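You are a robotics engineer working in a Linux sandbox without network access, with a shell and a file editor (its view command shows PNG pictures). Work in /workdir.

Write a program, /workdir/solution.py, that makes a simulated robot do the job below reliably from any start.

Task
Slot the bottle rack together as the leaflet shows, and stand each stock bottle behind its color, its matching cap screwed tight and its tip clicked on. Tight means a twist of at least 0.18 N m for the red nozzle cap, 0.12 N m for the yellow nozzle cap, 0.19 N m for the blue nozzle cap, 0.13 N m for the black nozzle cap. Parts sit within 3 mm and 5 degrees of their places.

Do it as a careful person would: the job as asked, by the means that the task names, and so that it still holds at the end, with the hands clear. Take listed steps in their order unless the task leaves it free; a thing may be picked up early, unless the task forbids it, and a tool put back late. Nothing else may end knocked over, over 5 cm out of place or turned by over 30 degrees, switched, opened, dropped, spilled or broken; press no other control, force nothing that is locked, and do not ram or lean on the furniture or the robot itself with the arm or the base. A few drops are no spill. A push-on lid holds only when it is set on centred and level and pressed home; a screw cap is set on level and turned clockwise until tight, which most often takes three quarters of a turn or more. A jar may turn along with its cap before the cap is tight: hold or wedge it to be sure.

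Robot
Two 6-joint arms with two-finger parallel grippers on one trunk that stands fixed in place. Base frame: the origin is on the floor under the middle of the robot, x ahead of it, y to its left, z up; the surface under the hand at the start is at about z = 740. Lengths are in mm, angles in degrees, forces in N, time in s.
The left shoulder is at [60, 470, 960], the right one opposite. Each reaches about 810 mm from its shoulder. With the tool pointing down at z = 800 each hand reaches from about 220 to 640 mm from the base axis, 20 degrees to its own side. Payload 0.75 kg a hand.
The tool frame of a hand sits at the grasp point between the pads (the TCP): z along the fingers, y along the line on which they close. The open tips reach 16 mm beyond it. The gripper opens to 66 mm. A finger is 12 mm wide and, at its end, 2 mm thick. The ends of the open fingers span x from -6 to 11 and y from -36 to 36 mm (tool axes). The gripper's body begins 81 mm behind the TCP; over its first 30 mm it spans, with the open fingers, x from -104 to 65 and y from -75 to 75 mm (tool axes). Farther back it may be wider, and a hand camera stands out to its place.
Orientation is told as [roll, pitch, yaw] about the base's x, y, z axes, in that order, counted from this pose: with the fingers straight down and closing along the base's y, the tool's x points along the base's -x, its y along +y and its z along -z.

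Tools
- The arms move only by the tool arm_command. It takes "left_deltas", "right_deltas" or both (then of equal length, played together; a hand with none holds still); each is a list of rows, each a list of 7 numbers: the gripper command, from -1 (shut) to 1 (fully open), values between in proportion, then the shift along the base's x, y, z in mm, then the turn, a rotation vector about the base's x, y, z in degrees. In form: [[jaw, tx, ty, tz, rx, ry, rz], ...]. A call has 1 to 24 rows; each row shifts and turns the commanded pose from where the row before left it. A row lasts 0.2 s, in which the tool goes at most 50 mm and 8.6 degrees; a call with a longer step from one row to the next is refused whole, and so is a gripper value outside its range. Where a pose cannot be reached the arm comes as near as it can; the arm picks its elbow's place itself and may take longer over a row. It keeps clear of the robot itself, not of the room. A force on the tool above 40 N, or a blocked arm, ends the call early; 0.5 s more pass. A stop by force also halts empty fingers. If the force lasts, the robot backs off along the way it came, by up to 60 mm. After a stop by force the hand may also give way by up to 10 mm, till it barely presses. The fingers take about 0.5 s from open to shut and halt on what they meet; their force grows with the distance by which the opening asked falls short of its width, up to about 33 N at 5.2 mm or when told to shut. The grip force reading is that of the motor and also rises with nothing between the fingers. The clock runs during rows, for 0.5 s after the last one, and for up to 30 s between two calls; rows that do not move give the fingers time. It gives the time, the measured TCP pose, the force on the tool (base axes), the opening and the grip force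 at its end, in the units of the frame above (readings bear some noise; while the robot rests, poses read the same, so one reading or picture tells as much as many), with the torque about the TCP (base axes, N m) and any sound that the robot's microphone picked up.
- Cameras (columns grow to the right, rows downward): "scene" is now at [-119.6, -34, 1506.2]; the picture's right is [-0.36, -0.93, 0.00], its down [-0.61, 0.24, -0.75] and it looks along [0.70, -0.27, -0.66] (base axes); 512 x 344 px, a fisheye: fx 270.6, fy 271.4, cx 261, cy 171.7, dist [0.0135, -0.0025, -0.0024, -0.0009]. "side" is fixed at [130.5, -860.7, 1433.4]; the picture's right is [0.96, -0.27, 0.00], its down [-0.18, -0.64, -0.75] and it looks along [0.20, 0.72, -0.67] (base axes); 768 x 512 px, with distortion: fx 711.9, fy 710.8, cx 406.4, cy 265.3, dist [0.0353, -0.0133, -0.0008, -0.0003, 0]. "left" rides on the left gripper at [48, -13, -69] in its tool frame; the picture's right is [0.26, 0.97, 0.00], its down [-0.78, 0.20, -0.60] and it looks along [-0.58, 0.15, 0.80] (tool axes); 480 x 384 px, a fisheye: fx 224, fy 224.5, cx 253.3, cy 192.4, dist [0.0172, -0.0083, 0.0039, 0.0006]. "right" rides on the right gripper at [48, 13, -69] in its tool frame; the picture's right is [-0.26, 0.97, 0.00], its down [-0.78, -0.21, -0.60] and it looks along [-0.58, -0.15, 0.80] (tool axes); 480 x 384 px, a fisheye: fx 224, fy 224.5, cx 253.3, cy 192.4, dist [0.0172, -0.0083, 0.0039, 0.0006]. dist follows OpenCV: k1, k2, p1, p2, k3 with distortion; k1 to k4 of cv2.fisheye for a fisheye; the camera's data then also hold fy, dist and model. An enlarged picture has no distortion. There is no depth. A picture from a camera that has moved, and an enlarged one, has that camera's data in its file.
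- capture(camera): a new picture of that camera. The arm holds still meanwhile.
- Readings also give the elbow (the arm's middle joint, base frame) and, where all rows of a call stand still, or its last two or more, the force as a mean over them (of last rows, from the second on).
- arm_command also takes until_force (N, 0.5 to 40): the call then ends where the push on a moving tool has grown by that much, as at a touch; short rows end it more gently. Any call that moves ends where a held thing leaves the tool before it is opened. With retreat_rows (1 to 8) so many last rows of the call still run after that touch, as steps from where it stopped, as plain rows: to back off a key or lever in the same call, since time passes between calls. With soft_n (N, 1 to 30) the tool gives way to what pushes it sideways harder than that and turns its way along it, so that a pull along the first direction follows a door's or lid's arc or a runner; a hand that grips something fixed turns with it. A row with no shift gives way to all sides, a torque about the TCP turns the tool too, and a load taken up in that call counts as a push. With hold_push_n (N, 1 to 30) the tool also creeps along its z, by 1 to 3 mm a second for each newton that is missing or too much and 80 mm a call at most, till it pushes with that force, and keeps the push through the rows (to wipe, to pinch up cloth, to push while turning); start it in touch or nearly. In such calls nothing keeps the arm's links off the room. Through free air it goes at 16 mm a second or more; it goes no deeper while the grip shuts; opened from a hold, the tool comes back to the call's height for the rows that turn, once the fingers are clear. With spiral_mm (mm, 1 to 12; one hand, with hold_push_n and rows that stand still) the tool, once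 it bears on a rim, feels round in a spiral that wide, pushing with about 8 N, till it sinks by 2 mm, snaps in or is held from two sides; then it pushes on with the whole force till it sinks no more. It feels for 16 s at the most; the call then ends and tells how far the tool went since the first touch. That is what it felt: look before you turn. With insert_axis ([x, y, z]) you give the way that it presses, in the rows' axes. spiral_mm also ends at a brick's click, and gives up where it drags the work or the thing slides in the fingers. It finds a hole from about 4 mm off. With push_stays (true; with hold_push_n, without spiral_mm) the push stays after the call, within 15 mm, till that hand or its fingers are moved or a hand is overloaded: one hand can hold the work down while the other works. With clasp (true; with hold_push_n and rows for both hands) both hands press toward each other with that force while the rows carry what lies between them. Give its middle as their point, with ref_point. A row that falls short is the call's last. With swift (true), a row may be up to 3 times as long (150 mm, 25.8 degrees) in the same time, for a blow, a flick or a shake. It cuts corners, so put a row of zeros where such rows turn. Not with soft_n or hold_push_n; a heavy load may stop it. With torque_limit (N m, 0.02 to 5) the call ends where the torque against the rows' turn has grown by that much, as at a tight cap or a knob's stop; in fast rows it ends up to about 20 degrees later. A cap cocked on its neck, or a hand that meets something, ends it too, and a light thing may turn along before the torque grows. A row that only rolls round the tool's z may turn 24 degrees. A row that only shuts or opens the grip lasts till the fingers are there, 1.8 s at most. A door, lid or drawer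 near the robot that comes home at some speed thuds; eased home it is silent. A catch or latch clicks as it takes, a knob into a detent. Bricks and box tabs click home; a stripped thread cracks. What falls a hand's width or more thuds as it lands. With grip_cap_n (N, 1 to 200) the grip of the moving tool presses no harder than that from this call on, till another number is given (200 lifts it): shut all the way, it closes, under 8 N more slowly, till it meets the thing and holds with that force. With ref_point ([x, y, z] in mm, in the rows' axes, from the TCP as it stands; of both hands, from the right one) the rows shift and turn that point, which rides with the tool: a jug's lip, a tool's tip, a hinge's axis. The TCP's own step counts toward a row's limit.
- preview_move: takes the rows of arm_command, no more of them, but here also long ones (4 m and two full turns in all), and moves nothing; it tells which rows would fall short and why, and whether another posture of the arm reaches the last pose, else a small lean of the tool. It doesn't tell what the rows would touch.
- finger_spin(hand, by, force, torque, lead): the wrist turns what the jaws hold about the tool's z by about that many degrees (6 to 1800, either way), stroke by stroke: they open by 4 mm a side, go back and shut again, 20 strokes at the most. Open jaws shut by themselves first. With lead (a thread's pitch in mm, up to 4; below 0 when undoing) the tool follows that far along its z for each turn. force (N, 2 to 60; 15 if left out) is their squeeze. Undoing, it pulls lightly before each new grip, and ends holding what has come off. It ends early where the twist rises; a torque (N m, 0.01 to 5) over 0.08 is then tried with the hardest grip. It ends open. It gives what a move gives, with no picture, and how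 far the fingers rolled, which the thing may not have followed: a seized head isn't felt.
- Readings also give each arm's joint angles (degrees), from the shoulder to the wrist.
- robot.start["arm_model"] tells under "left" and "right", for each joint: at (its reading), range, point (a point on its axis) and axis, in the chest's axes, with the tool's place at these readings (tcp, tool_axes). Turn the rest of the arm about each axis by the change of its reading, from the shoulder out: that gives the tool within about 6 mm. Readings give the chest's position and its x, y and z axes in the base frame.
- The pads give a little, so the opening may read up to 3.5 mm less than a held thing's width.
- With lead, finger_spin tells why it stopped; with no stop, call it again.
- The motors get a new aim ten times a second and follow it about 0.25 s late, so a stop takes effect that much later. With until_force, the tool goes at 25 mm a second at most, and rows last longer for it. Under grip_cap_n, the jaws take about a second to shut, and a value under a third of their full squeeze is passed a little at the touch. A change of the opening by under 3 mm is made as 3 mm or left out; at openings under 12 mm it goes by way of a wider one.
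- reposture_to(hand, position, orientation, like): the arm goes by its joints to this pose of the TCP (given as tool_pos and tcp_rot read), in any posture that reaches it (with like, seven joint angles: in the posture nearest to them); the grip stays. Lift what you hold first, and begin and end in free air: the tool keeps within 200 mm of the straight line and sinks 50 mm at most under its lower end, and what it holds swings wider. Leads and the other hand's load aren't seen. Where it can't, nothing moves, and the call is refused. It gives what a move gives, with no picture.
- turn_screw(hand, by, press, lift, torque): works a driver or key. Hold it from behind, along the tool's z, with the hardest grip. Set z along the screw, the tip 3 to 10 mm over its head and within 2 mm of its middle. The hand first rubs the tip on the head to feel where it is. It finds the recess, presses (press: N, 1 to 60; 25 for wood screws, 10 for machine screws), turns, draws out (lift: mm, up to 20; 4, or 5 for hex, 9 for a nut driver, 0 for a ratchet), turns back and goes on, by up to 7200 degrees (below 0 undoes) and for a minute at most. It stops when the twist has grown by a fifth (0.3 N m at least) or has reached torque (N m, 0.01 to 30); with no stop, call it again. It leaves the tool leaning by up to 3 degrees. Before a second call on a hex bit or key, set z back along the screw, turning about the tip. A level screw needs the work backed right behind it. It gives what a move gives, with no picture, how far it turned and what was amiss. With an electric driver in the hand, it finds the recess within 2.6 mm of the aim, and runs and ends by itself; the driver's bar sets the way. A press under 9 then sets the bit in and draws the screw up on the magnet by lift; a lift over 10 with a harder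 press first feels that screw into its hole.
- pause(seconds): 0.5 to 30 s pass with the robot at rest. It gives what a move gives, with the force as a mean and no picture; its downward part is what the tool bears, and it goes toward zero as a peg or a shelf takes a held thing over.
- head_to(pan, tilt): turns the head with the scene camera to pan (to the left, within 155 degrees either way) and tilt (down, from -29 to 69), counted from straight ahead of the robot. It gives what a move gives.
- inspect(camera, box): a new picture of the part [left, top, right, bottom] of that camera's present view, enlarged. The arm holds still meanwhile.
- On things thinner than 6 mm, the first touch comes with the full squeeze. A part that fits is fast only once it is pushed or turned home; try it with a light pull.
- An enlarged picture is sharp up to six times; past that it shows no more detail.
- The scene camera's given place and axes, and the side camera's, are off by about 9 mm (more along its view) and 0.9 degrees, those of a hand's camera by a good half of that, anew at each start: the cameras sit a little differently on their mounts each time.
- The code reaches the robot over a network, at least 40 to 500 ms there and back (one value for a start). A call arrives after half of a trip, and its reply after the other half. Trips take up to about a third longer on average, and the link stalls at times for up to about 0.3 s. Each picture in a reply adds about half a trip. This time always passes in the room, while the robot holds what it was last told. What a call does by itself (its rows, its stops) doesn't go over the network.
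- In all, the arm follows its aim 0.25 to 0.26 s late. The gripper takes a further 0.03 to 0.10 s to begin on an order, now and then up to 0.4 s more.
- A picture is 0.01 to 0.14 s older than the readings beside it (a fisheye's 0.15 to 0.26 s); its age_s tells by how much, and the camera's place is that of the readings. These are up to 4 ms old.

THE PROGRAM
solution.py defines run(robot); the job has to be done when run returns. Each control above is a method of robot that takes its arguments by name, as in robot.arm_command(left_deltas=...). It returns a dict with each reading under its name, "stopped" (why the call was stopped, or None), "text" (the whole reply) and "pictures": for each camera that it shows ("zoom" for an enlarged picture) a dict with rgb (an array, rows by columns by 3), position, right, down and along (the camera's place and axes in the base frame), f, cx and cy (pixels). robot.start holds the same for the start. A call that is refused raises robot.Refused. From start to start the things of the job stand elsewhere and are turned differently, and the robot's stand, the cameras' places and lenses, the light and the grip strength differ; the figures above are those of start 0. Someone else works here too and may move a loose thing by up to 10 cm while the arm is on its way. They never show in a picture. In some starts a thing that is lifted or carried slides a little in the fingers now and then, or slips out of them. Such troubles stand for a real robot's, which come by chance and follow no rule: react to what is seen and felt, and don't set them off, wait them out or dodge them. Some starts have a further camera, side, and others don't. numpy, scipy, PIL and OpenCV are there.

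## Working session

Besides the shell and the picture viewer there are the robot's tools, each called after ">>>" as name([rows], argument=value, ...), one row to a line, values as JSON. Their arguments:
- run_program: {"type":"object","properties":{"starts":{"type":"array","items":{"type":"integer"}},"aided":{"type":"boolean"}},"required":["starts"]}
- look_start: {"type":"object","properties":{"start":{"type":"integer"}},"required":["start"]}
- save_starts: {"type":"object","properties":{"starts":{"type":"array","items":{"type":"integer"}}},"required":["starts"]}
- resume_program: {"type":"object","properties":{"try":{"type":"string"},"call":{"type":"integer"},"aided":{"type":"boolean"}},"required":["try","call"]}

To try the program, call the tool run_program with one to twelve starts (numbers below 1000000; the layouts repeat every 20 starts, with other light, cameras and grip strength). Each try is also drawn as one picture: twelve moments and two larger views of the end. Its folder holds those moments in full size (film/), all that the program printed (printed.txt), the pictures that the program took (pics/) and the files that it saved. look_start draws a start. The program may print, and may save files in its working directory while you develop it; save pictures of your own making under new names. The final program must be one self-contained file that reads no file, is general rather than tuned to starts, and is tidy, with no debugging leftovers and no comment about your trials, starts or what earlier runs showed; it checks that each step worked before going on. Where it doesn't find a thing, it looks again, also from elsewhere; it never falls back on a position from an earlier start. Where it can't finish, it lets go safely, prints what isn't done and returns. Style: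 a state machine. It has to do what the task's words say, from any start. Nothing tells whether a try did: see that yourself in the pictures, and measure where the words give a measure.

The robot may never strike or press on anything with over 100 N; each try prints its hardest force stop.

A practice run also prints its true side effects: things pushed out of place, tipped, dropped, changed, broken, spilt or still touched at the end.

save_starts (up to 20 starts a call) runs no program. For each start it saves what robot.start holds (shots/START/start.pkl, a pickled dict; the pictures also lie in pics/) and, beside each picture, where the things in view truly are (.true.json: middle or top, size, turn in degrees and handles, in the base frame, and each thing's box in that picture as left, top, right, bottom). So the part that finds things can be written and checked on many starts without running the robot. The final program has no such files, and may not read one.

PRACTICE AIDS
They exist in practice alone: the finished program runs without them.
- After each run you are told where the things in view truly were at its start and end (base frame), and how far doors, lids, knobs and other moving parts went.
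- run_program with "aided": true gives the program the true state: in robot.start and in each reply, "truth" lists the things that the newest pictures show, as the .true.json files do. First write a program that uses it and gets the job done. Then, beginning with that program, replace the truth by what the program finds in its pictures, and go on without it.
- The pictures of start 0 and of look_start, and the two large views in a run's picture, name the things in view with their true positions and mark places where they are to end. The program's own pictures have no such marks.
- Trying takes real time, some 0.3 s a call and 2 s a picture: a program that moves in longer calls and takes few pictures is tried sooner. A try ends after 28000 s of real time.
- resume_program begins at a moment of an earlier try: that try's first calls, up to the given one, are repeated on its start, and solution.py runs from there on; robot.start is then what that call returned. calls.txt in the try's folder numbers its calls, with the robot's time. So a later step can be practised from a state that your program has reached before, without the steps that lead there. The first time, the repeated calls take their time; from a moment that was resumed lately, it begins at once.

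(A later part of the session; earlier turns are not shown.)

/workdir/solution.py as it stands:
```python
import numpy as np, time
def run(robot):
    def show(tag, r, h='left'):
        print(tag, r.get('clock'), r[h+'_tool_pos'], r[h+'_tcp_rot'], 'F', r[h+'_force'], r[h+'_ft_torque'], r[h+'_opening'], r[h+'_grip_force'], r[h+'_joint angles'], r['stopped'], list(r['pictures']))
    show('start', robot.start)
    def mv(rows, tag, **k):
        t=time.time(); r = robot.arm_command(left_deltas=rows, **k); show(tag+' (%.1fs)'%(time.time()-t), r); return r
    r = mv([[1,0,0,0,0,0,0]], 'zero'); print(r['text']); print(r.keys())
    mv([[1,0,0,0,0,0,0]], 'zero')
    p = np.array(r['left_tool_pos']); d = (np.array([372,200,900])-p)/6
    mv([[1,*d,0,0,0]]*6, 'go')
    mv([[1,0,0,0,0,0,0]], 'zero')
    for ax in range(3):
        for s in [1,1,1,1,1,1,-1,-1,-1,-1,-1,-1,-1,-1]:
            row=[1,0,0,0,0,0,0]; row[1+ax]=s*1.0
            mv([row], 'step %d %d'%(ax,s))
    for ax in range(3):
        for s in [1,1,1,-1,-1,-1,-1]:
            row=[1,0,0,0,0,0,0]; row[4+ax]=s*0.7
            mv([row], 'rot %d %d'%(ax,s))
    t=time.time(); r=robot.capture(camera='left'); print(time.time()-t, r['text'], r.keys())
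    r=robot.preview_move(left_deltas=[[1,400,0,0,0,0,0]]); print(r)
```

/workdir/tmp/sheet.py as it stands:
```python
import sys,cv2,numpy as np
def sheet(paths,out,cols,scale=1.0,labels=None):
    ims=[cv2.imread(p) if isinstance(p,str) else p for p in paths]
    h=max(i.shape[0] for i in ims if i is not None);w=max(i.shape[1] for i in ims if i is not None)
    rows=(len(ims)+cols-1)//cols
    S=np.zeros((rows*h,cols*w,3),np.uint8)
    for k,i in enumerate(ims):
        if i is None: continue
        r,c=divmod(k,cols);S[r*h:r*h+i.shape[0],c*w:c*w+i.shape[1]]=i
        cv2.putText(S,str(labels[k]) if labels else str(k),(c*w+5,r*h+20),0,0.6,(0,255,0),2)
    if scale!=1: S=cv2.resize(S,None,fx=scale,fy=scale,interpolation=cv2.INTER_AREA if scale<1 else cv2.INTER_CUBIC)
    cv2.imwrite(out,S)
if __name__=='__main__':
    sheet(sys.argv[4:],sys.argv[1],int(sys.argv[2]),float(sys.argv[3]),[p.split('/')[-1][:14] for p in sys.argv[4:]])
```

```bash
cd /workdir; cat > tmp/truth.py <<'E'
import json,glob,numpy as np
def truth(i):
    T={}
    for f in glob.glob(f'/workdir/shots/{i}/pics/*.true.json'):
        for t in json.load(open(f))['things']:
            T[(t['name'],tuple(t['centre']))]=t
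    return list(T.values())
E
python3 - <<'E'
import sys;sys.path.insert(0,'tmp')
from truth import *
import pickle
L=np.array([60,470]);R=np.array([60,-470])
for i in range(20):
    T=truth(i); g=lambda s:np.array([t['centre'][:2] for t in T if s in t['name']])
    b=g('base')[0]; d=g('divider'); bo=g('stock'); c=g('cap'); tp=g('tip')
    n=lambda a,S:np.linalg.norm(a-S,axis=-1)
    st=pickle.load(open(f'shots/{i}/start.pkl','rb'))
    print(i,'base',b,'L%d R%d'%(n(b,L),n(b,R)),'div ymin %d maxL %d'%(d[:,1].min(),n(d,L).max()),'bot ymax %d maxR %d'%(bo[:,1].max(),n(bo,R).max()),'cap ymax %d maxR %d'%(c[:,1].max(),n(c,R).max()),'tip x %d minR %d'%(tp[:,0].min(),n(tp,R).min()),'sh',st['arm_model']['left']['point'][1],st['chest position'][2], st['pictures']['scene']['position'], st['pictures']['left']['f'])
E
python3 -c "
import sys;sys.path.insert(0,'tmp')
from sheet import *
sheet([f'shots/{i}/pics/000_side.png' for i in [8,13,14,15,16,19]],'tmp/s1.png',2,0.85,[8,13,14,15,16,19])
"
```

```text
0 base [397. -34.] L606 R551 div ymin 193 maxL 492 bot ymax -289 maxR 475 cap ymax -265 maxR 328 tip x 248 minR 194 sh [60.0, 470.0, 0.0] 959.9 [-119.6  -34.  1506.2] 224.0
1 base [468.  47.] L587 R658 div ymin 313 maxL 465 bot ymax -193 maxR 575 cap ymax -166 maxR 443 tip x 312 minR 282 sh [60.0, 470.0, 0.0] 960.0 [-115.2    2.1 1502.6] 224.0
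2 base [442. 159.] L492 R735 div ymin 379 maxL 528 bot ymax -123 maxR 641 cap ymax -104 maxR 510 tip x 349 minR 335 sh [60.0, 470.0, 0.0] 960.0 [-105.7   -4.8 1524.7] 224.0
3 base [333.  15.] L530 R556 div ymin 300 maxL 411 bot ymax -272 maxR 493 cap ymax -223 maxR 373 tip x 242 minR 192 sh [60.0, 470.0, 0.0] 960.1 [-120.    20.2 1498.3] 224.0
4 base [518.  90.] L595 R723 div ymin 357 maxL 606 bot ymax -185 maxR 671 cap ymax -145 maxR 537 tip x 408 minR 377 sh [60.0, 470.0, 0.0] 960.1 [-136.8   33.4 1483.3] 224.0
5 base [472. 172.] L508 R762 div ymin 386 maxL 509 bot ymax -109 maxR 657 cap ymax -65 maxR 546 tip x 323 minR 361 sh [60.0, 470.0, 0.0] 960.0 [-127.1   47.9 1504.9] 224.0
6 base [372. 121.] L468 R668 div ymin 349 maxL 472 bot ymax -115 maxR 624 cap ymax -75 maxR 517 tip x 314 minR 333 sh [60.0, 470.0, 0.0] 960.1 [-100.8    9.5 1505.8] 224.0
7 base [393. 174.] L445 R725 div ymin 414 maxL 458 bot ymax -150 maxR 585 cap ymax -110 maxR 476 tip x 290 minR 292 sh [60.0, 470.0, 0.0] 960.0 [-149.2   34.6 1473.4] 224.0
8 base [518.  30.] L635 R678 div ymin 239 maxL 531 bot ymax -252 maxR 590 cap ymax -211 maxR 459 tip x 358 minR 308 sh [60.0, 470.0, 0.0] 960.0 [-110.4   -3.3 1512. ] 224.0
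9 base [381. 169.] L440 R715 div ymin 399 maxL 418 bot ymax -89 maxR 585 cap ymax -44 maxR 504 tip x 242 minR 309 sh [60.0, 470.0, 0.0] 959.9 [-1.4650e+02 -1.4000e+00  1.4682e+03] 224.0
10 base [439.  71.] L550 R660 div ymin 352 maxL 461 bot ymax -184 maxR 577 cap ymax -154 maxR 437 tip x 317 minR 277 sh [60.0, 470.0, 0.0] 960.2 [-111.5   29.6 1520.4] 224.0
11 base [434.  42.] L568 R634 div ymin 309 maxL 405 bot ymax -197 maxR 525 cap ymax -177 maxR 395 tip x 259 minR 231 sh [60.0, 470.0, 0.0] 960.1 [-144.9   21.6 1472.2] 224.0
12 base [456.  69.] L563 R668 div ymin 315 maxL 468 bot ymax -178 maxR 566 cap ymax -125 maxR 467 tip x 287 minR 273 sh [60.0, 470.0, 0.0] 960.0 [-135.5   11.  1477.8] 224.0
13 base [344. -10.] L557 R540 div ymin 234 maxL 439 bot ymax -235 maxR 507 cap ymax -202 maxR 379 tip x 253 minR 212 sh [60.0, 470.0, 0.0] 960.1 [-132.3  -24.7 1484.3] 224.0
14 base [371. 277.] L366 R809 div ymin 448 maxL 416 bot ymax -96 maxR 582 cap ymax -72 maxR 477 tip x 255 minR 291 sh [60.0, 470.0, 0.0] 960.0 [-109.4    5.7 1514.8] 224.0
15 base [339. 203.] L386 R728 div ymin 400 maxL 388 bot ymax -117 maxR 572 cap ymax -71 maxR 485 tip x 245 minR 291 sh [60.0, 470.0, 0.0] 960.1 [-131.6   34.9 1489.5] 224.0
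16 base [425. 158.] L480 R726 div ymin 331 maxL 448 bot ymax -109 maxR 619 cap ymax -71 maxR 507 tip x 311 minR 352 sh [60.0, 470.0, 0.0] 960.1 [-128.4   -4.7 1484.4] 224.0
17 base [450.  40.] L580 R642 div ymin 247 maxL 543 bot ymax -255 maxR 592 cap ymax -213 maxR 453 tip x 350 minR 300 sh [60.0, 470.0, 0.0] 959.9 [-118.2  -21.3 1501.6] 224.0
18 base [470.  65.] L576 R674 div ymin 279 maxL 496 bot ymax -209 maxR 563 cap ymax -192 maxR 428 tip x 308 minR 277 sh [60.0, 470.0, 0.0] 960.0 [-146.6    4.1 1468.3] 224.0
19 base [478. 159.] L521 R755 div ymin 379 maxL 459 bot ymax -164 maxR 570 cap ymax -106 maxR 480 tip x 281 minR 278 sh [60.0, 470.0, 0.0] 960.0 [-108.4   22.1 1523.9] 224.0
```

View /workdir/tmp/s1.png

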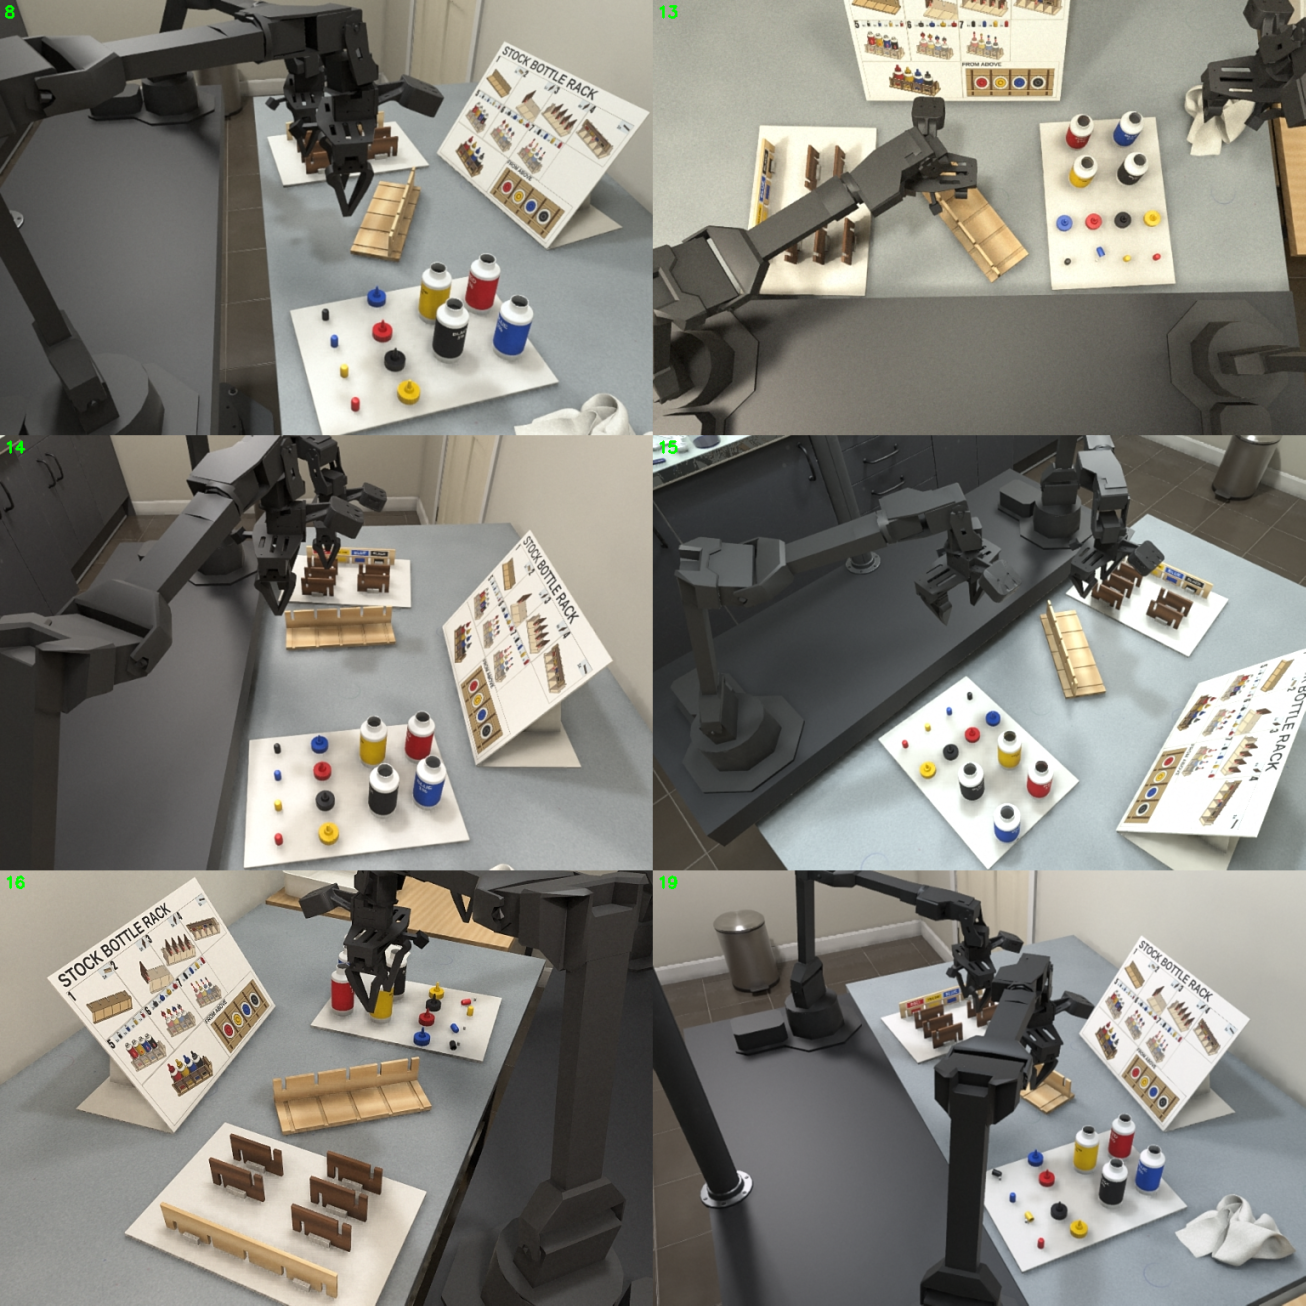

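```bash
cd /workdir; mkdir -p src exp; cat > src/a_geom.py <<'E'
import math
import numpy as np
import cv2
from scipy.spatial.transform import Rotation

DOWN = np.diag([-1.0, 1.0, -1.0])
UP = np.array([0.0, 0.0, 1.0])


def vec(*values):
    return np.array(values, float)


def unit(v):
    return np.asarray(v, float) / np.linalg.norm(v)


def turn(rotvec_deg):
    return cv2.Rodrigues(np.radians(np.asarray(rotvec_deg, float)))[0]


def rotvec(R):
    return Rotation.from_matrix(R).as_rotvec(degrees=True)


def rot_z(deg):
    c, s = math.cos(math.radians(deg)), math.sin(math.radians(deg))
    return np.array([[c, -s, 0], [s, c, 0], [0, 0, 1.0]])


def rot_y(deg):
    c, s = math.cos(math.radians(deg)), math.sin(math.radians(deg))
    return np.array([[c, 0, s], [0, 1.0, 0], [-s, 0, c]])


def rot_x(deg):
    c, s = math.cos(math.radians(deg)), math.sin(math.radians(deg))
    return np.array([[1.0, 0, 0], [0, c, -s], [0, s, c]])


def pose(p=(0, 0, 0), R=None):
    T = np.eye(4)
    T[:3, 3] = p
    if R is not None:
        T[:3, :3] = R
    return T


def inv(T):
    return pose(-T[:3, :3].T @ T[:3, 3], T[:3, :3].T)


def apply(T, points):
    return np.asarray(points, float) @ T[:3, :3].T + T[:3, 3]


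def shifted(T, d):
    return pose(T[:3, 3] + d, T[:3, :3])


def wrap(deg):
    return (deg + 180.0) % 360.0 - 180.0


def heading(v):
    return math.degrees(math.atan2(v[1], v[0]))


def angle_between(a, b):
    return math.degrees(math.acos(np.clip(unit(a) @ unit(b), -1, 1)))


def tool_rotation(yaw, lean=0.0):
    """Fingers down, leaning by `lean` toward the heading `yaw`; the camera trails that heading."""
    return rot_z(yaw) @ rot_y(-lean) @ DOWN


class Chain:
    """Kinematics of one arm: waist, shoulder, elbow and a spherical wrist."""

    def __init__(self, model, chest):
        used = [0, 1, 3, 4, 5, 6]
        point, axis = np.array(model["point"]), np.array(model["axis"])
        self.limits = np.array(model["range"])[used]
        self.shoulder = point[1] + chest
        self.side = math.copysign(1.0, axis[0][2])
        upper = point[3] - point[1]
        self.upper = np.linalg.norm(upper)
        self.fore = np.linalg.norm(point[5] - point[3])
        self.hand = np.linalg.norm(np.array(model["tcp"]) - point[5])
        ahead = rot_z(self.side * model["at"][0])[:, 0]
        self.crook = math.degrees(math.atan2(upper @ ahead, upper[2])) - model["at"][1]

    def frames(self, q):
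        """Elbow, wrist and tool pose at the joint angles q."""
        waist = rot_z(self.side * q[0])
        elbow = self.shoulder + waist @ rot_y(q[1] + self.crook)[:, 2] * self.upper
        fore = waist @ rot_y(q[1] + q[2])
        wrist = elbow + fore[:, 2] * self.fore
        R = fore @ rot_z(self.side * q[3]) @ rot_y(q[4]) @ rot_z(self.side * q[5])
        return elbow, wrist, pose(wrist + R[:, 2] * self.hand, R)

    def forward(self, q):
        return self.frames(q)[2]

    def solve(self, T, near=None):
        """Joint angles (elbow up, forearm unflipped) for the tool pose T, or None."""
        d = T[:3, 3] - T[:3, 2] * self.hand - self.shoulder
        r, span = math.hypot(d[0], d[1]), np.linalg.norm(d)
        bend = (span ** 2 - self.upper ** 2 - self.fore ** 2) / (2 * self.upper * self.fore)
        if abs(bend) >= 1:
            return None
        bend = math.acos(bend)
        lift = math.atan2(r, d[2]) - math.atan2(self.fore * math.sin(bend), self.upper + self.fore * math.cos(bend))
        q = np.zeros(6)
        q[0] = self.side * heading(d)
        q[1] = math.degrees(lift) - self.crook
        q[2] = math.degrees(bend) + self.crook
        W = (rot_z(self.side * q[0]) @ rot_y(q[1] + q[2])).T @ T[:3, :3]
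        q[3] = self.side * math.degrees(math.atan2(W[1, 2], W[0, 2]))
        q[4] = math.degrees(math.acos(np.clip(W[2, 2], -1, 1)))
        q[5] = self.side * math.degrees(math.atan2(W[2, 1], -W[2, 0]))
        if near is not None:
            q[5] = near[5] + wrap(q[5] - near[5])
        return q

    def jacobian(self, q):
        """Tool shift (mm) and turn (degrees) for one degree of each joint."""
        T = self.forward(q)
        J = np.zeros((6, 6))
        for j in range(6):
            U = self.forward(q + 0.01 * np.eye(6)[j])
            J[:, j] = np.r_[U[:3, 3] - T[:3, 3], rotvec(U[:3, :3] @ T[:3, :3].T)] / 0.01
        return J


def read_pose(reply, hand):
    roll, pitch, yaw = reply[hand + "_tcp_rot"]
    return pose(reply[hand + "_tool_pos"], rot_z(yaw) @ rot_y(pitch) @ rot_x(roll) @ DOWN)


def read_joints(reply, hand):
    return np.array(reply[hand + "_joint angles"], float)[[0, 1, 3, 4, 5, 6]]


def pose_angles(T):
    return Rotation.from_matrix(T[:3, :3] @ DOWN).as_euler("xyz", degrees=True)
E
python3 - <<'E'
exec(open('/workdir/src/a_geom.py').read())
import pickle
np.set_printoptions(precision=2,suppress=True,linewidth=200)
for i in [0,3,7,9]:
    s=pickle.load(open(f'/workdir/shots/{i}/start.pkl','rb'))
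    for h in ['left','right']:
        c=Chain(s['arm_model'][h],vec(0,0,960)); q=np.array(s['arm_model'][h]['at'])[[0,1,3,4,5,6]]
        T=c.forward(q); U=read_pose(s,h)
        print(round(c.upper,2),round(c.fore,2),round(c.hand,2),round(c.crook,3),T[:3,3]-U[:3,3],rotvec(T[:3,:3]@U[:3,:3].T),c.solve(T)-q)
    p=s['pictures']['left']; C=pose(p['position'],np.c_[p['right'],p['down'],p['along']]); print((inv(read_pose(s,'left'))@C)[:3].ravel())
E
```

```text
305.86 300.03 199.76 11.233 [-0.17  0.1   0.05] [ 0.02  0.02 -0.07] [ 0.  0.  0.  0. -0.  0.]
305.83 300.08 199.74 11.216 [-0.13  0.11  0.21] [-0.04  0.06  0.05] [ 0. -0.  0.  0.  0.  0.]
[  0.25  -0.78  -0.58  47.43   0.97   0.2    0.15 -12.23   0.    -0.6    0.8  -69.59]
305.89 300.02 199.77 11.222 [-0.01 -0.1   0.04] [ 0.03  0.04 -0.07] [-0. -0.  0. -0.  0. -0.]
305.89 300.03 199.74 11.224 [0.17 0.01 0.18] [0.02 0.   0.05] [ 0. -0.  0. -0. -0.  0.]
[  0.26  -0.78  -0.58  47.04   0.97   0.2    0.15 -12.55  -0.    -0.6    0.8  -69.84]
305.89 299.96 199.65 11.228 [ 0.03  0.16 -0.11] [ 0.01  0.03 -0.01] [-0.  0. -0.  0.  0.  0.]
305.87 300.0 199.75 11.224 [-0.01 -0.05  0.1 ] [-0.05  0.02  0.03] [ 0. -0.  0.  0.  0.  0.]
[  0.26  -0.78  -0.58  47.32   0.97   0.21   0.15 -12.05   0.    -0.6    0.8  -69.37]
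305.91 300.0 199.75 11.232 [-0.04 -0.03  0.02] [-0.04  0.07 -0.09] [0. 0. 0. 0. 0. 0.]
305.84 300.08 199.76 11.216 [-0.17  0.01 -0.14] [0.04 0.07 0.03] [ 0.  0. -0. -0.  0.  0.]
[  0.25  -0.78  -0.58  47.64   0.97   0.2    0.15 -12.17   0.    -0.6    0.8  -69.63]
```

```bash
cd /workdir; cat > exp/lib0.py <<'E'
import pickle, time
class H0:
    def __init__(s, robot, name):
        s.robot, s.name = robot, name
        s.chain = Chain(robot.start['arm_model'][name], vec(0,0,960)) if 'arm_model' in robot.start else None
        s.r = robot.start; s.cmd = read_pose(s.r, name); s.jaw = 1.0; s.log=[]
    def T(s): return read_pose(s.r, s.name)
    def q(s): return read_joints(s.r, s.name)
    def path(s, Ts, **k):
        rows=[]; c=s.cmd
        for T in Ts:
            rows.append([s.jaw, *map(float,T[:3,3]-c[:3,3]), *map(float,rotvec(T[:3,:3]@c[:3,:3].T))]); c=T
        for i in range(0,len(rows),24):
            s.r = s.robot.arm_command(**{s.name+'_deltas': rows[i:i+24]}, **k)
        s.cmd=c
        s.log.append((s.cmd.copy(), {k:v for k,v in s.r.items() if k.startswith(s.name) or k in('clock','stopped')}))
        return s.r
    def go(s, T, step=40, still=0, **k):
        d=T[:3,3]-s.cmd[:3,3]; w=rotvec(T[:3,:3]@s.cmd[:3,:3].T)
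        n=max(1,int(np.ceil(max(np.linalg.norm(d)/step, np.linalg.norm(w)/8))))
        return s.path([pose(s.cmd[:3,3]+d*(i+1)/n, turn(w*(i+1)/n)@s.cmd[:3,:3]) for i in range(n)]+[T]*still, **k)
    def repost(s, T):
        s.r = s.robot.reposture_to(hand=s.name, position=[float(x) for x in T[:3,3]], orientation=[float(x) for x in pose_angles(T)]); s.cmd=T
        s.log.append((s.cmd.copy(), {k:v for k,v in s.r.items() if k.startswith(s.name) or k in('clock','stopped')}))
        return s.r
E
cat > exp/e1.py <<'E'
def run(robot):
    L=H0(robot,'left'); R=H0(robot,'right'); shots=[]
    def shot(h, tag, boxes=()):
        p=robot.capture(camera=h.name)['pictures'][h.name]
        shots.append((tag,h.name,p,dict(h.r,pictures=None)))
        for b in boxes:
            shots.append((tag+'z',h.name,robot.inspect(camera=h.name,box=b)['pictures']['zoom'],dict(h.r,pictures=None)))
    rng=np.random.default_rng(0)
    R.repost(pose((330,-300,950),tool_rotation(0)))
    L.repost(pose((372,200,900),tool_rotation(-20)))
    q0=L.chain.solve(L.cmd); c=q0.copy()
    for i in range(40):
        c=q0+rng.uniform(-1,1,6)*(1.5 if i%2 else 0.8)
        L.path([L.chain.forward(c)]*(1 if i<20 else 4))
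    # views of the base
    for tag,p,yaw,lean in [('b1',(372,121,900),0,0),('b2',(372,121,860),-90,0),('b3',(380,150,850),-45,0),('b4',(372,200,850),-100,20),('b5',(400,180,850),-170,-15),('b6',(340,180,830),-9,0)]:
        L.go(pose(p,tool_rotation(yaw,lean)),still=1); shot(L,tag,[[140,60,380,240]])
    L.go(pose((372,300,900),tool_rotation(0,0)))
    for tag,p,yaw,lean in [('d1',(372,349,860),0,0),('d2',(372,330,850),60,0),('d3',(450,470,860),80,10),('d4',(450,528,860),0,0)]:
        L.go(pose(p,tool_rotation(yaw,lean)),still=1); shot(L,tag,[[140,60,380,240]])
    L.go(pose((372,300,950),tool_rotation(0,0)))
    for tag,p,yaw,lean in [('c1',(394,-135,900),0,0),('c2',(394,-135,830),0,0),('c3',(314,-135,800),0,0),('c4',(300,-135,900),0,30),('c5',(472,-115,900),30,0)]:
        R.go(pose(p,tool_rotation(yaw,lean)),still=1); shot(R,tag,[[140,60,380,240]])
    R.go(pose((330,-300,950),tool_rotation(0,0)))
    pickle.dump((L.log,R.log,shots),open('e1.pkl','wb'))
E
cat src/a_geom.py exp/lib0.py exp/e1.py > solution.py
```

```text
(no output)
```

>>> run_program(starts=[6])

```text
start 6: the program ran to its end; ended at 103 s after 90 calls; force stops 0; side effects: none; picture: runs/005_start6/film.png
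truly, at the start (base frame, mm): bottle rack base middle [372.0, 121.0, 771.0], turned 81.0 degrees; labeled front rail middle [451.0, 528.0, 773.0], turned -1.0 degrees; slotted divider middle [374.0, 459.0, 774.0], turned -91.0 degrees; slotted divider middle [373.0, 404.0, 774.0], turned -91.0 degrees; slotted divider middle [372.0, 349.0, 774.0], turned -91.0 degrees; slotted divider middle [524.0, 432.0, 774.0], turned -91.0 degrees; slotted divider middle [523.0, 377.0, 774.0], turned -91.0 degrees; red stock bottle middle [574.0, -116.0, 801.0], turned -90.0 degrees; yellow stock bottle middle [472.0, -115.0, 801.0], turned -120.0 degrees; blue stock bottle middle [574.0, -216.0, 801.0], turned -90.0 degrees; black stock bottle middle [478.0, -196.0, 801.0], turned 8.0 degrees; red nozzle cap middle [394.0, -135.0, 765.0], turned -90.0 degrees; red nozzle tip middle [314.0, -254.0, 757.0], turned -90.0 degrees; yellow nozzle cap middle [394.0, -255.0, 765.0], turned -90.0 degrees; yellow nozzle tip middle [314.0, -194.0, 757.0], turned -90.0 degrees; blue nozzle cap middle [395.0, -75.0, 765.0], turned -90.0 degrees
truly, at the end (base frame, mm): bottle rack base middle [372.0, 121.0, 771.0], turned 81.0 degrees; labeled front rail middle [451.0, 528.0, 773.0], turned -1.0 degrees; slotted divider middle [374.0, 459.0, 774.0], turned -91.0 degrees; slotted divider middle [373.0, 404.0, 774.0], turned -91.0 degrees; slotted divider middle [372.0, 349.0, 774.0], turned -91.0 degrees; slotted divider middle [524.0, 432.0, 774.0], turned -91.0 degrees; slotted divider middle [523.0, 377.0, 774.0], turned -91.0 degrees; red stock bottle middle [574.0, -116.0, 801.0], turned -90.0 degrees; yellow stock bottle middle [472.0, -115.0, 801.0], turned -120.0 degrees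; blue stock bottle middle [574.0, -216.0, 801.0], turned -90.0 degrees; black stock bottle middle [478.0, -196.0, 801.0], turned 8.0 degrees; red nozzle cap middle [394.0, -135.0, 765.0], turned -90.0 degrees; red nozzle tip middle [314.0, -254.0, 757.0], turned -90.0 degrees; yellow nozzle cap middle [394.0, -255.0, 765.0], turned -90.0 degrees; yellow nozzle tip middle [314.0, -194.0, 757.0], turned -90.0 degrees; blue nozzle cap middle [395.0, -75.0, 765.0], turned -90.0 degrees
```

```bash
cd /workdir; ls runs/005_start6 runs/005_start6/* | head -30; tail -3 runs/005_start6/calls.txt
```

```text
runs/005_start6/calls.txt
runs/005_start6/e1.pkl
runs/005_start6/film.png
runs/005_start6/printed.txt
runs/005_start6/solution.py

runs/005_start6:
calls.txt
e1.pkl
film
film.png
pics
printed.txt
solution.py

runs/005_start6/film:
00_0s.png
01_11s.png
02_17s.png
03_29s.png
04_42s.png
05_48s.png
06_60s.png
07_67s.png
08_80s.png
09_91s.png
10_97s.png
11_103s.png

runs/005_start6/pics:
88 100.3 s capture
89 100.6 s inspect
90 102.7 s arm_command
```

```bash
cd /workdir; cat > tmp/id.py <<'E'
exec(open('/workdir/src/a_geom.py').read())
import pickle, matplotlib
matplotlib.use('Agg'); import matplotlib.pyplot as plt
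np.set_printoptions(precision=2,suppress=True,linewidth=200)
s=pickle.load(open('/workdir/shots/6/start.pkl','rb')); ch=Chain(s['arm_model']['left'],vec(0,0,960))
Ll,Rl,shots=pickle.load(open('/workdir/runs/005_start6/e1.pkl','rb'))
C=np.array([ch.solve(c) for c,r in Ll]); Q=np.array([read_joints(r,'left') for c,r in Ll])
fig,ax=plt.subplots(6,2,figsize=(14,11))
for j in range(6):
    ax[j,0].plot(C[:41,j],'.-');ax[j,0].plot(Q[:41,j],'.-')
    ax[j,1].plot(np.diff(Q[:41,j]),(C-Q)[1:41,j],'.');ax[j,1].grid()
plt.tight_layout();plt.savefig('/workdir/tmp/s1.png',dpi=80)
print((C-Q)[41:])
E
python3 tmp/id.py 2>&1 | tail -20
```

```text
Traceback (most recent call last):
  File "/workdir/tmp/id.py", line 2, in <module>
    import pickle, matplotlib
ModuleNotFoundError: No module named 'matplotlib'
```

```bash
cd /workdir; pip list 2>/dev/null | head -30; which gcc g++ cc; cat > tmp/plot.py <<'E'
import numpy as np,cv2
COL=[(200,0,0),(0,0,220),(0,150,0),(200,0,200),(0,150,200),(0,0,0)]
def panel(series,w=600,h=170,title='',line=True):
    im=np.full((h,w,3),255,np.uint8)
    series=[(np.arange(len(s)),np.asarray(s,float)) if not isinstance(s,tuple) else (np.asarray(s[0],float),np.asarray(s[1],float)) for s in series]
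    X=np.concatenate([s[0] for s in series]);Y=np.concatenate([s[1] for s in series])
    x0,x1,y0,y1=np.nanmin(X),np.nanmax(X)+1e-9,np.nanmin(Y),np.nanmax(Y)+1e-9
    f=lambda x,y:(int(45+(x-x0)/(x1-x0)*(w-55)),int(h-16-(y-y0)/(y1-y0)*(h-26)))
    if y0<0<y1: cv2.line(im,f(x0,0),f(x1,0),(200,200,200))
    if x0<0<x1: cv2.line(im,f(0,y0),f(0,y1),(200,200,200))
    for k,(x,y) in enumerate(series):
        P=[f(a,b) for a,b in zip(x,y) if np.isfinite(b)]
        for p in P: cv2.circle(im,p,2,COL[k%6],-1)
        if line:
            for a,b in zip(P,P[1:]): cv2.line(im,a,b,COL[k%6],1,cv2.LINE_AA)
    for t,p in [('%.3g'%y1,(0,14)),('%.3g'%y0,(0,h-16)),('%.3g'%x0,(45,h-2)),('%.3g'%x1,(w-45,h-2)),(title,(w//2-40,12))]: cv2.putText(im,t,p,0,0.4,(0,0,0),1,cv2.LINE_AA)
    return im
def grid(ps,cols,out):
    while len(ps)%cols: ps.append(np.full_like(ps[0],255))
    cv2.imwrite(out,np.vstack([np.hstack(ps[i:i+cols]) for i in range(0,len(ps),cols)]))
E
cat > tmp/id.py <<'E'
exec(open('/workdir/src/a_geom.py').read())
import pickle,sys; sys.path.insert(0,'/workdir/tmp')
from plot import *
np.set_printoptions(precision=2,suppress=True,linewidth=200)
s=pickle.load(open('/workdir/shots/6/start.pkl','rb')); ch=Chain(s['arm_model']['left'],vec(0,0,960))
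Ll,Rl,shots=pickle.load(open('/workdir/runs/005_start6/e1.pkl','rb'))
C=np.array([ch.solve(c) for c,r in Ll]); Q=np.array([read_joints(r,'left') for c,r in Ll])
ps=[]
for j in range(6):
    ps+= [panel([C[:41,j],Q[:41,j]],700,150),panel([(np.diff(Q[:21,j]),(C-Q)[1:21,j]),(np.diff(Q[20:41,j]),(C-Q)[21:41,j])],400,150,line=False)]
grid(ps,2,'/workdir/tmp/s1.png')
print((C-Q)[41:])
E
python3 tmp/id.py 2>&1 | tail -20
```

```text
[[ 0.   -0.1  -1.36 -0.2   0.16  0.5 ]
 [ 0.   -0.44 -0.15  0.2  -0.22 -0.6 ]
 [-0.4  -1.77 -0.16 -0.   -0.06  0.4 ]
 [-0.36 -1.4  -0.18  0.27  0.18 -0.2 ]
 [ 0.06 -0.41 -0.51 -0.02 -0.25 -0.7 ]
 [-0.49 -1.76 -0.21  0.2  -0.02  0.21]
 [-0.02 -1.45 -0.09 -0.    0.04 -0.32]
 [-0.2  -0.24 -0.45 -0.    0.19 -0.5 ]
 [ 0.07 -0.36 -0.77  0.1  -0.18  0.27]
 [-0.12 -0.68 -0.86  0.08  0.5  -0.01]
 [-0.26 -0.14 -1.2  -0.    0.44 -0.36]
 [ 0.18 -0.74 -2.01 -0.1   0.84  0.28]]which: no gcc in (/usr/local/sbin:/usr/local/bin:/usr/sbin:/usr/bin:/sbin:/bin)
which: no g++ in (/usr/local/sbin:/usr/local/bin:/usr/sbin:/usr/bin:/sbin:/bin)
which: no cc in (/usr/local/sbin:/usr/local/bin:/usr/sbin:/usr/bin:/sbin:/bin)
```

View /workdir/tmp/s1.png

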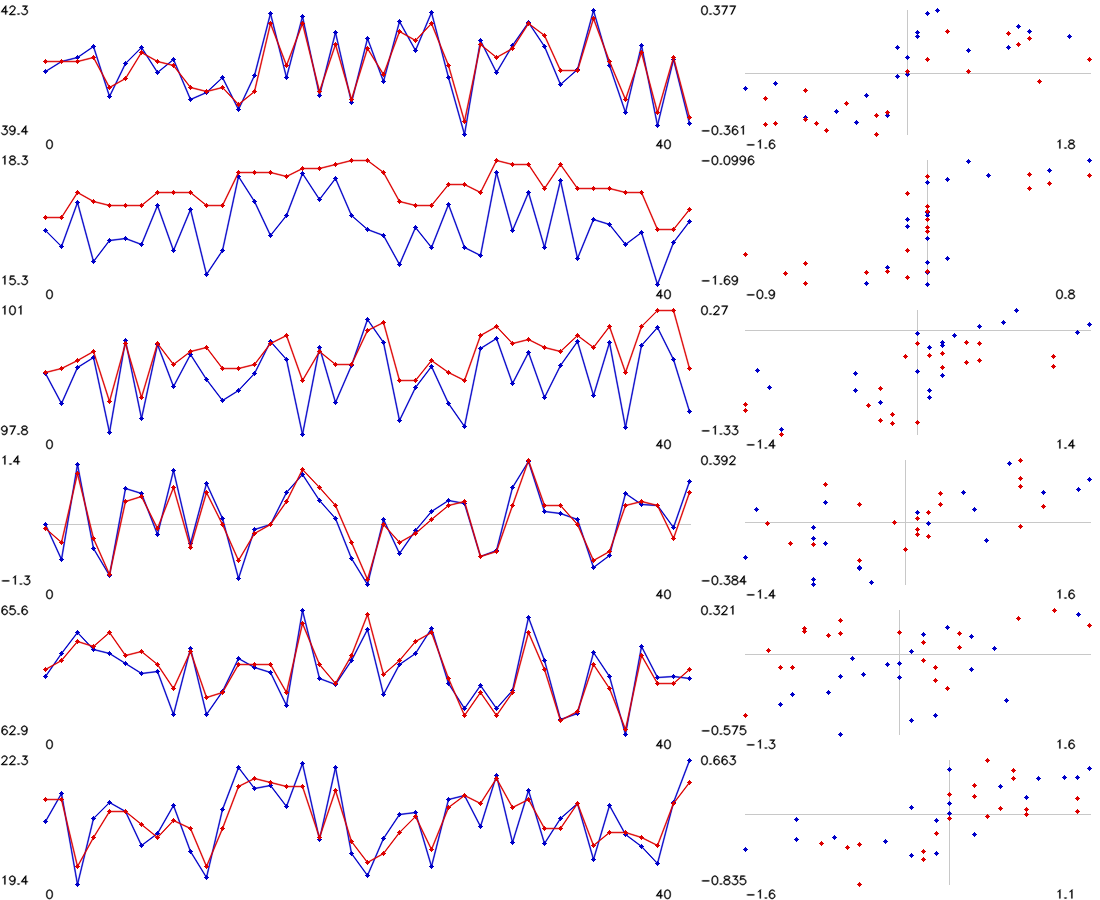

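```bash
cd /workdir; cat >> tmp/id.py <<'E'
# joint torques from the wrench
tau=[];Q2=[]
for c,r in Ll:
    q=read_joints(r,'left'); J=ch.jacobian(q); J=np.r_[J[:3]/1000,np.radians(J[3:])]*57.3
    tau.append(J.T@np.r_[r['left_force'],r['left_ft_torque']])
tau=np.array(tau); E=C-Q
ps=[panel([(E[:41,j],tau[:41,j]),(E[41:,j],tau[41:,j])],400,220,'j%d'%j,False) for j in range(6)]
dC=np.diff(C,axis=0)
ps+=[panel([(E[:41,k],E[:41,4])],400,220,'E4 vs E%d'%k,False) for k in (1,2)]+[panel([(np.diff(Q[:41,2]),E[1:41,4])],400,220,'E4 vs dQ2',False)]
grid(ps,3,'/workdir/tmp/s1.png')
from sheet import sheet
sheet([cv2.resize(p['rgb'][:,:,::-1],(480,384)) for t,h,p,r in shots[:12]],'/workdir/tmp/s2.png',4,1,[t for t,h,p,r in shots[:12]])
print([ (t,p['rgb'].shape,p['f']) for t,h,p,r in shots[:2]], {k:v for k,v in shots[1][2].items() if k!='rgb'},{k:v for k,v in shots[0][2].items() if k!='rgb'})
E
python3 tmp/id.py 2>&1 | tail -1
```

```text
[('b1', (384, 480, 3), 224.0), ('b1z', (480, 480, 3), 353.3)] {'position': array([321.3, 112.8, 962.5]), 'right': array([-0.26,  0.97,  0.02]), 'down': array([0.78, 0.2 , 0.59]), 'along': array([ 0.57,  0.17, -0.81]), 'f': 353.3, 'cx': 223.1, 'cy': 331.2, 'age_s': 0.249} {'position': array([321.2, 112.9, 962.5]), 'right': array([-0.25,  0.97,  0.02]), 'down': array([0.78, 0.2 , 0.59]), 'along': array([ 0.57,  0.17, -0.81]), 'f': 224.0, 'cx': 253.3, 'cy': 192.4, 'fy': 224.5, 'dist': array([ 0.02, -0.01,  0.  ,  0.  ]), 'model': 'fisheye', 'age_s': 0.243}
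```

View /workdir/tmp/s1.png

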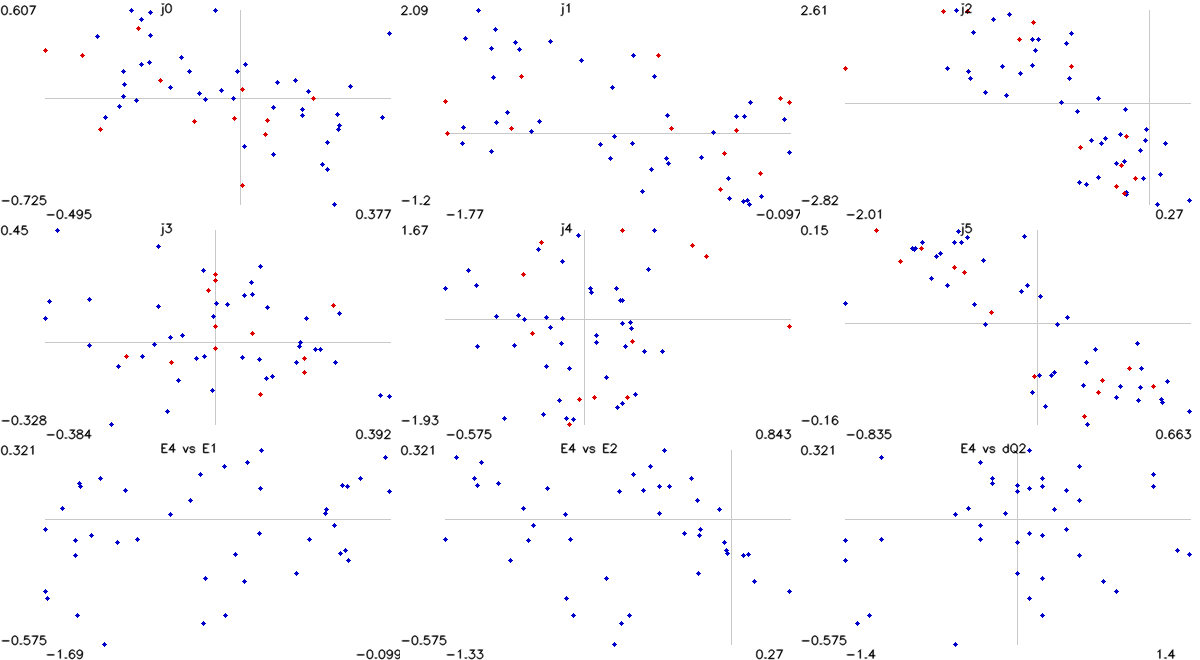

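View /workdir/tmp/s2.png

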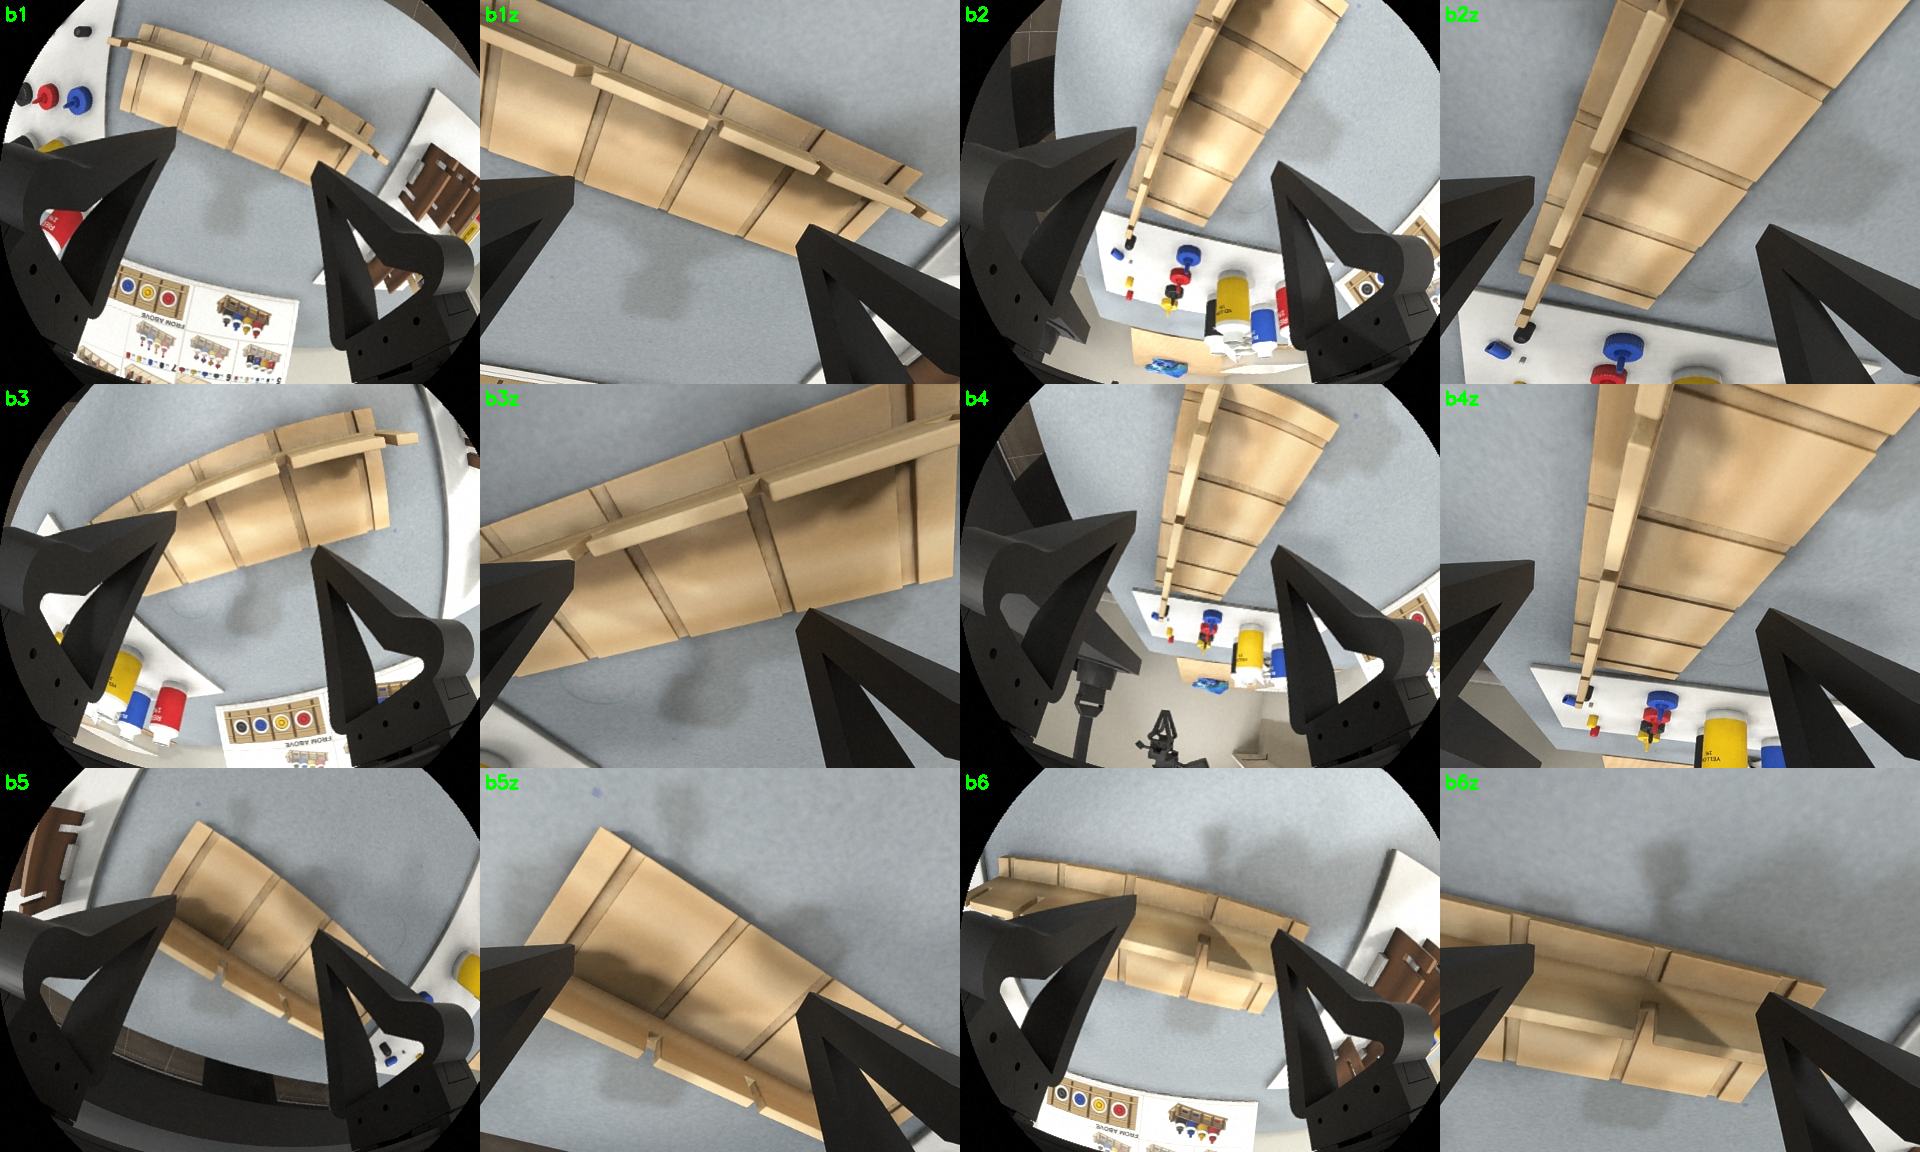

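```bash
cd /workdir; cat > exp/e2.py <<'E'
def run(robot):
    L=H0(robot,'left')
    L.repost(pose((372,200,900),tool_rotation(-20)))
    q0=L.chain.solve(L.cmd)
    for i in range(3): L.path([L.cmd])
    for j in [5,4,2,1,0,3]:
        for a in [.25,.5,.75,1,1.25,1.5,1.25,1,.75,.5,.25,0,-.25,-.5,-.75,-1,-.5,0]:
            c=q0.copy(); c[j]+=a
            L.path([L.chain.forward(c)])
    pickle.dump(L.log,open('e2.pkl','wb'))
E
cat src/a_geom.py exp/lib0.py exp/e2.py > solution.py
```

```text
(no output)
```

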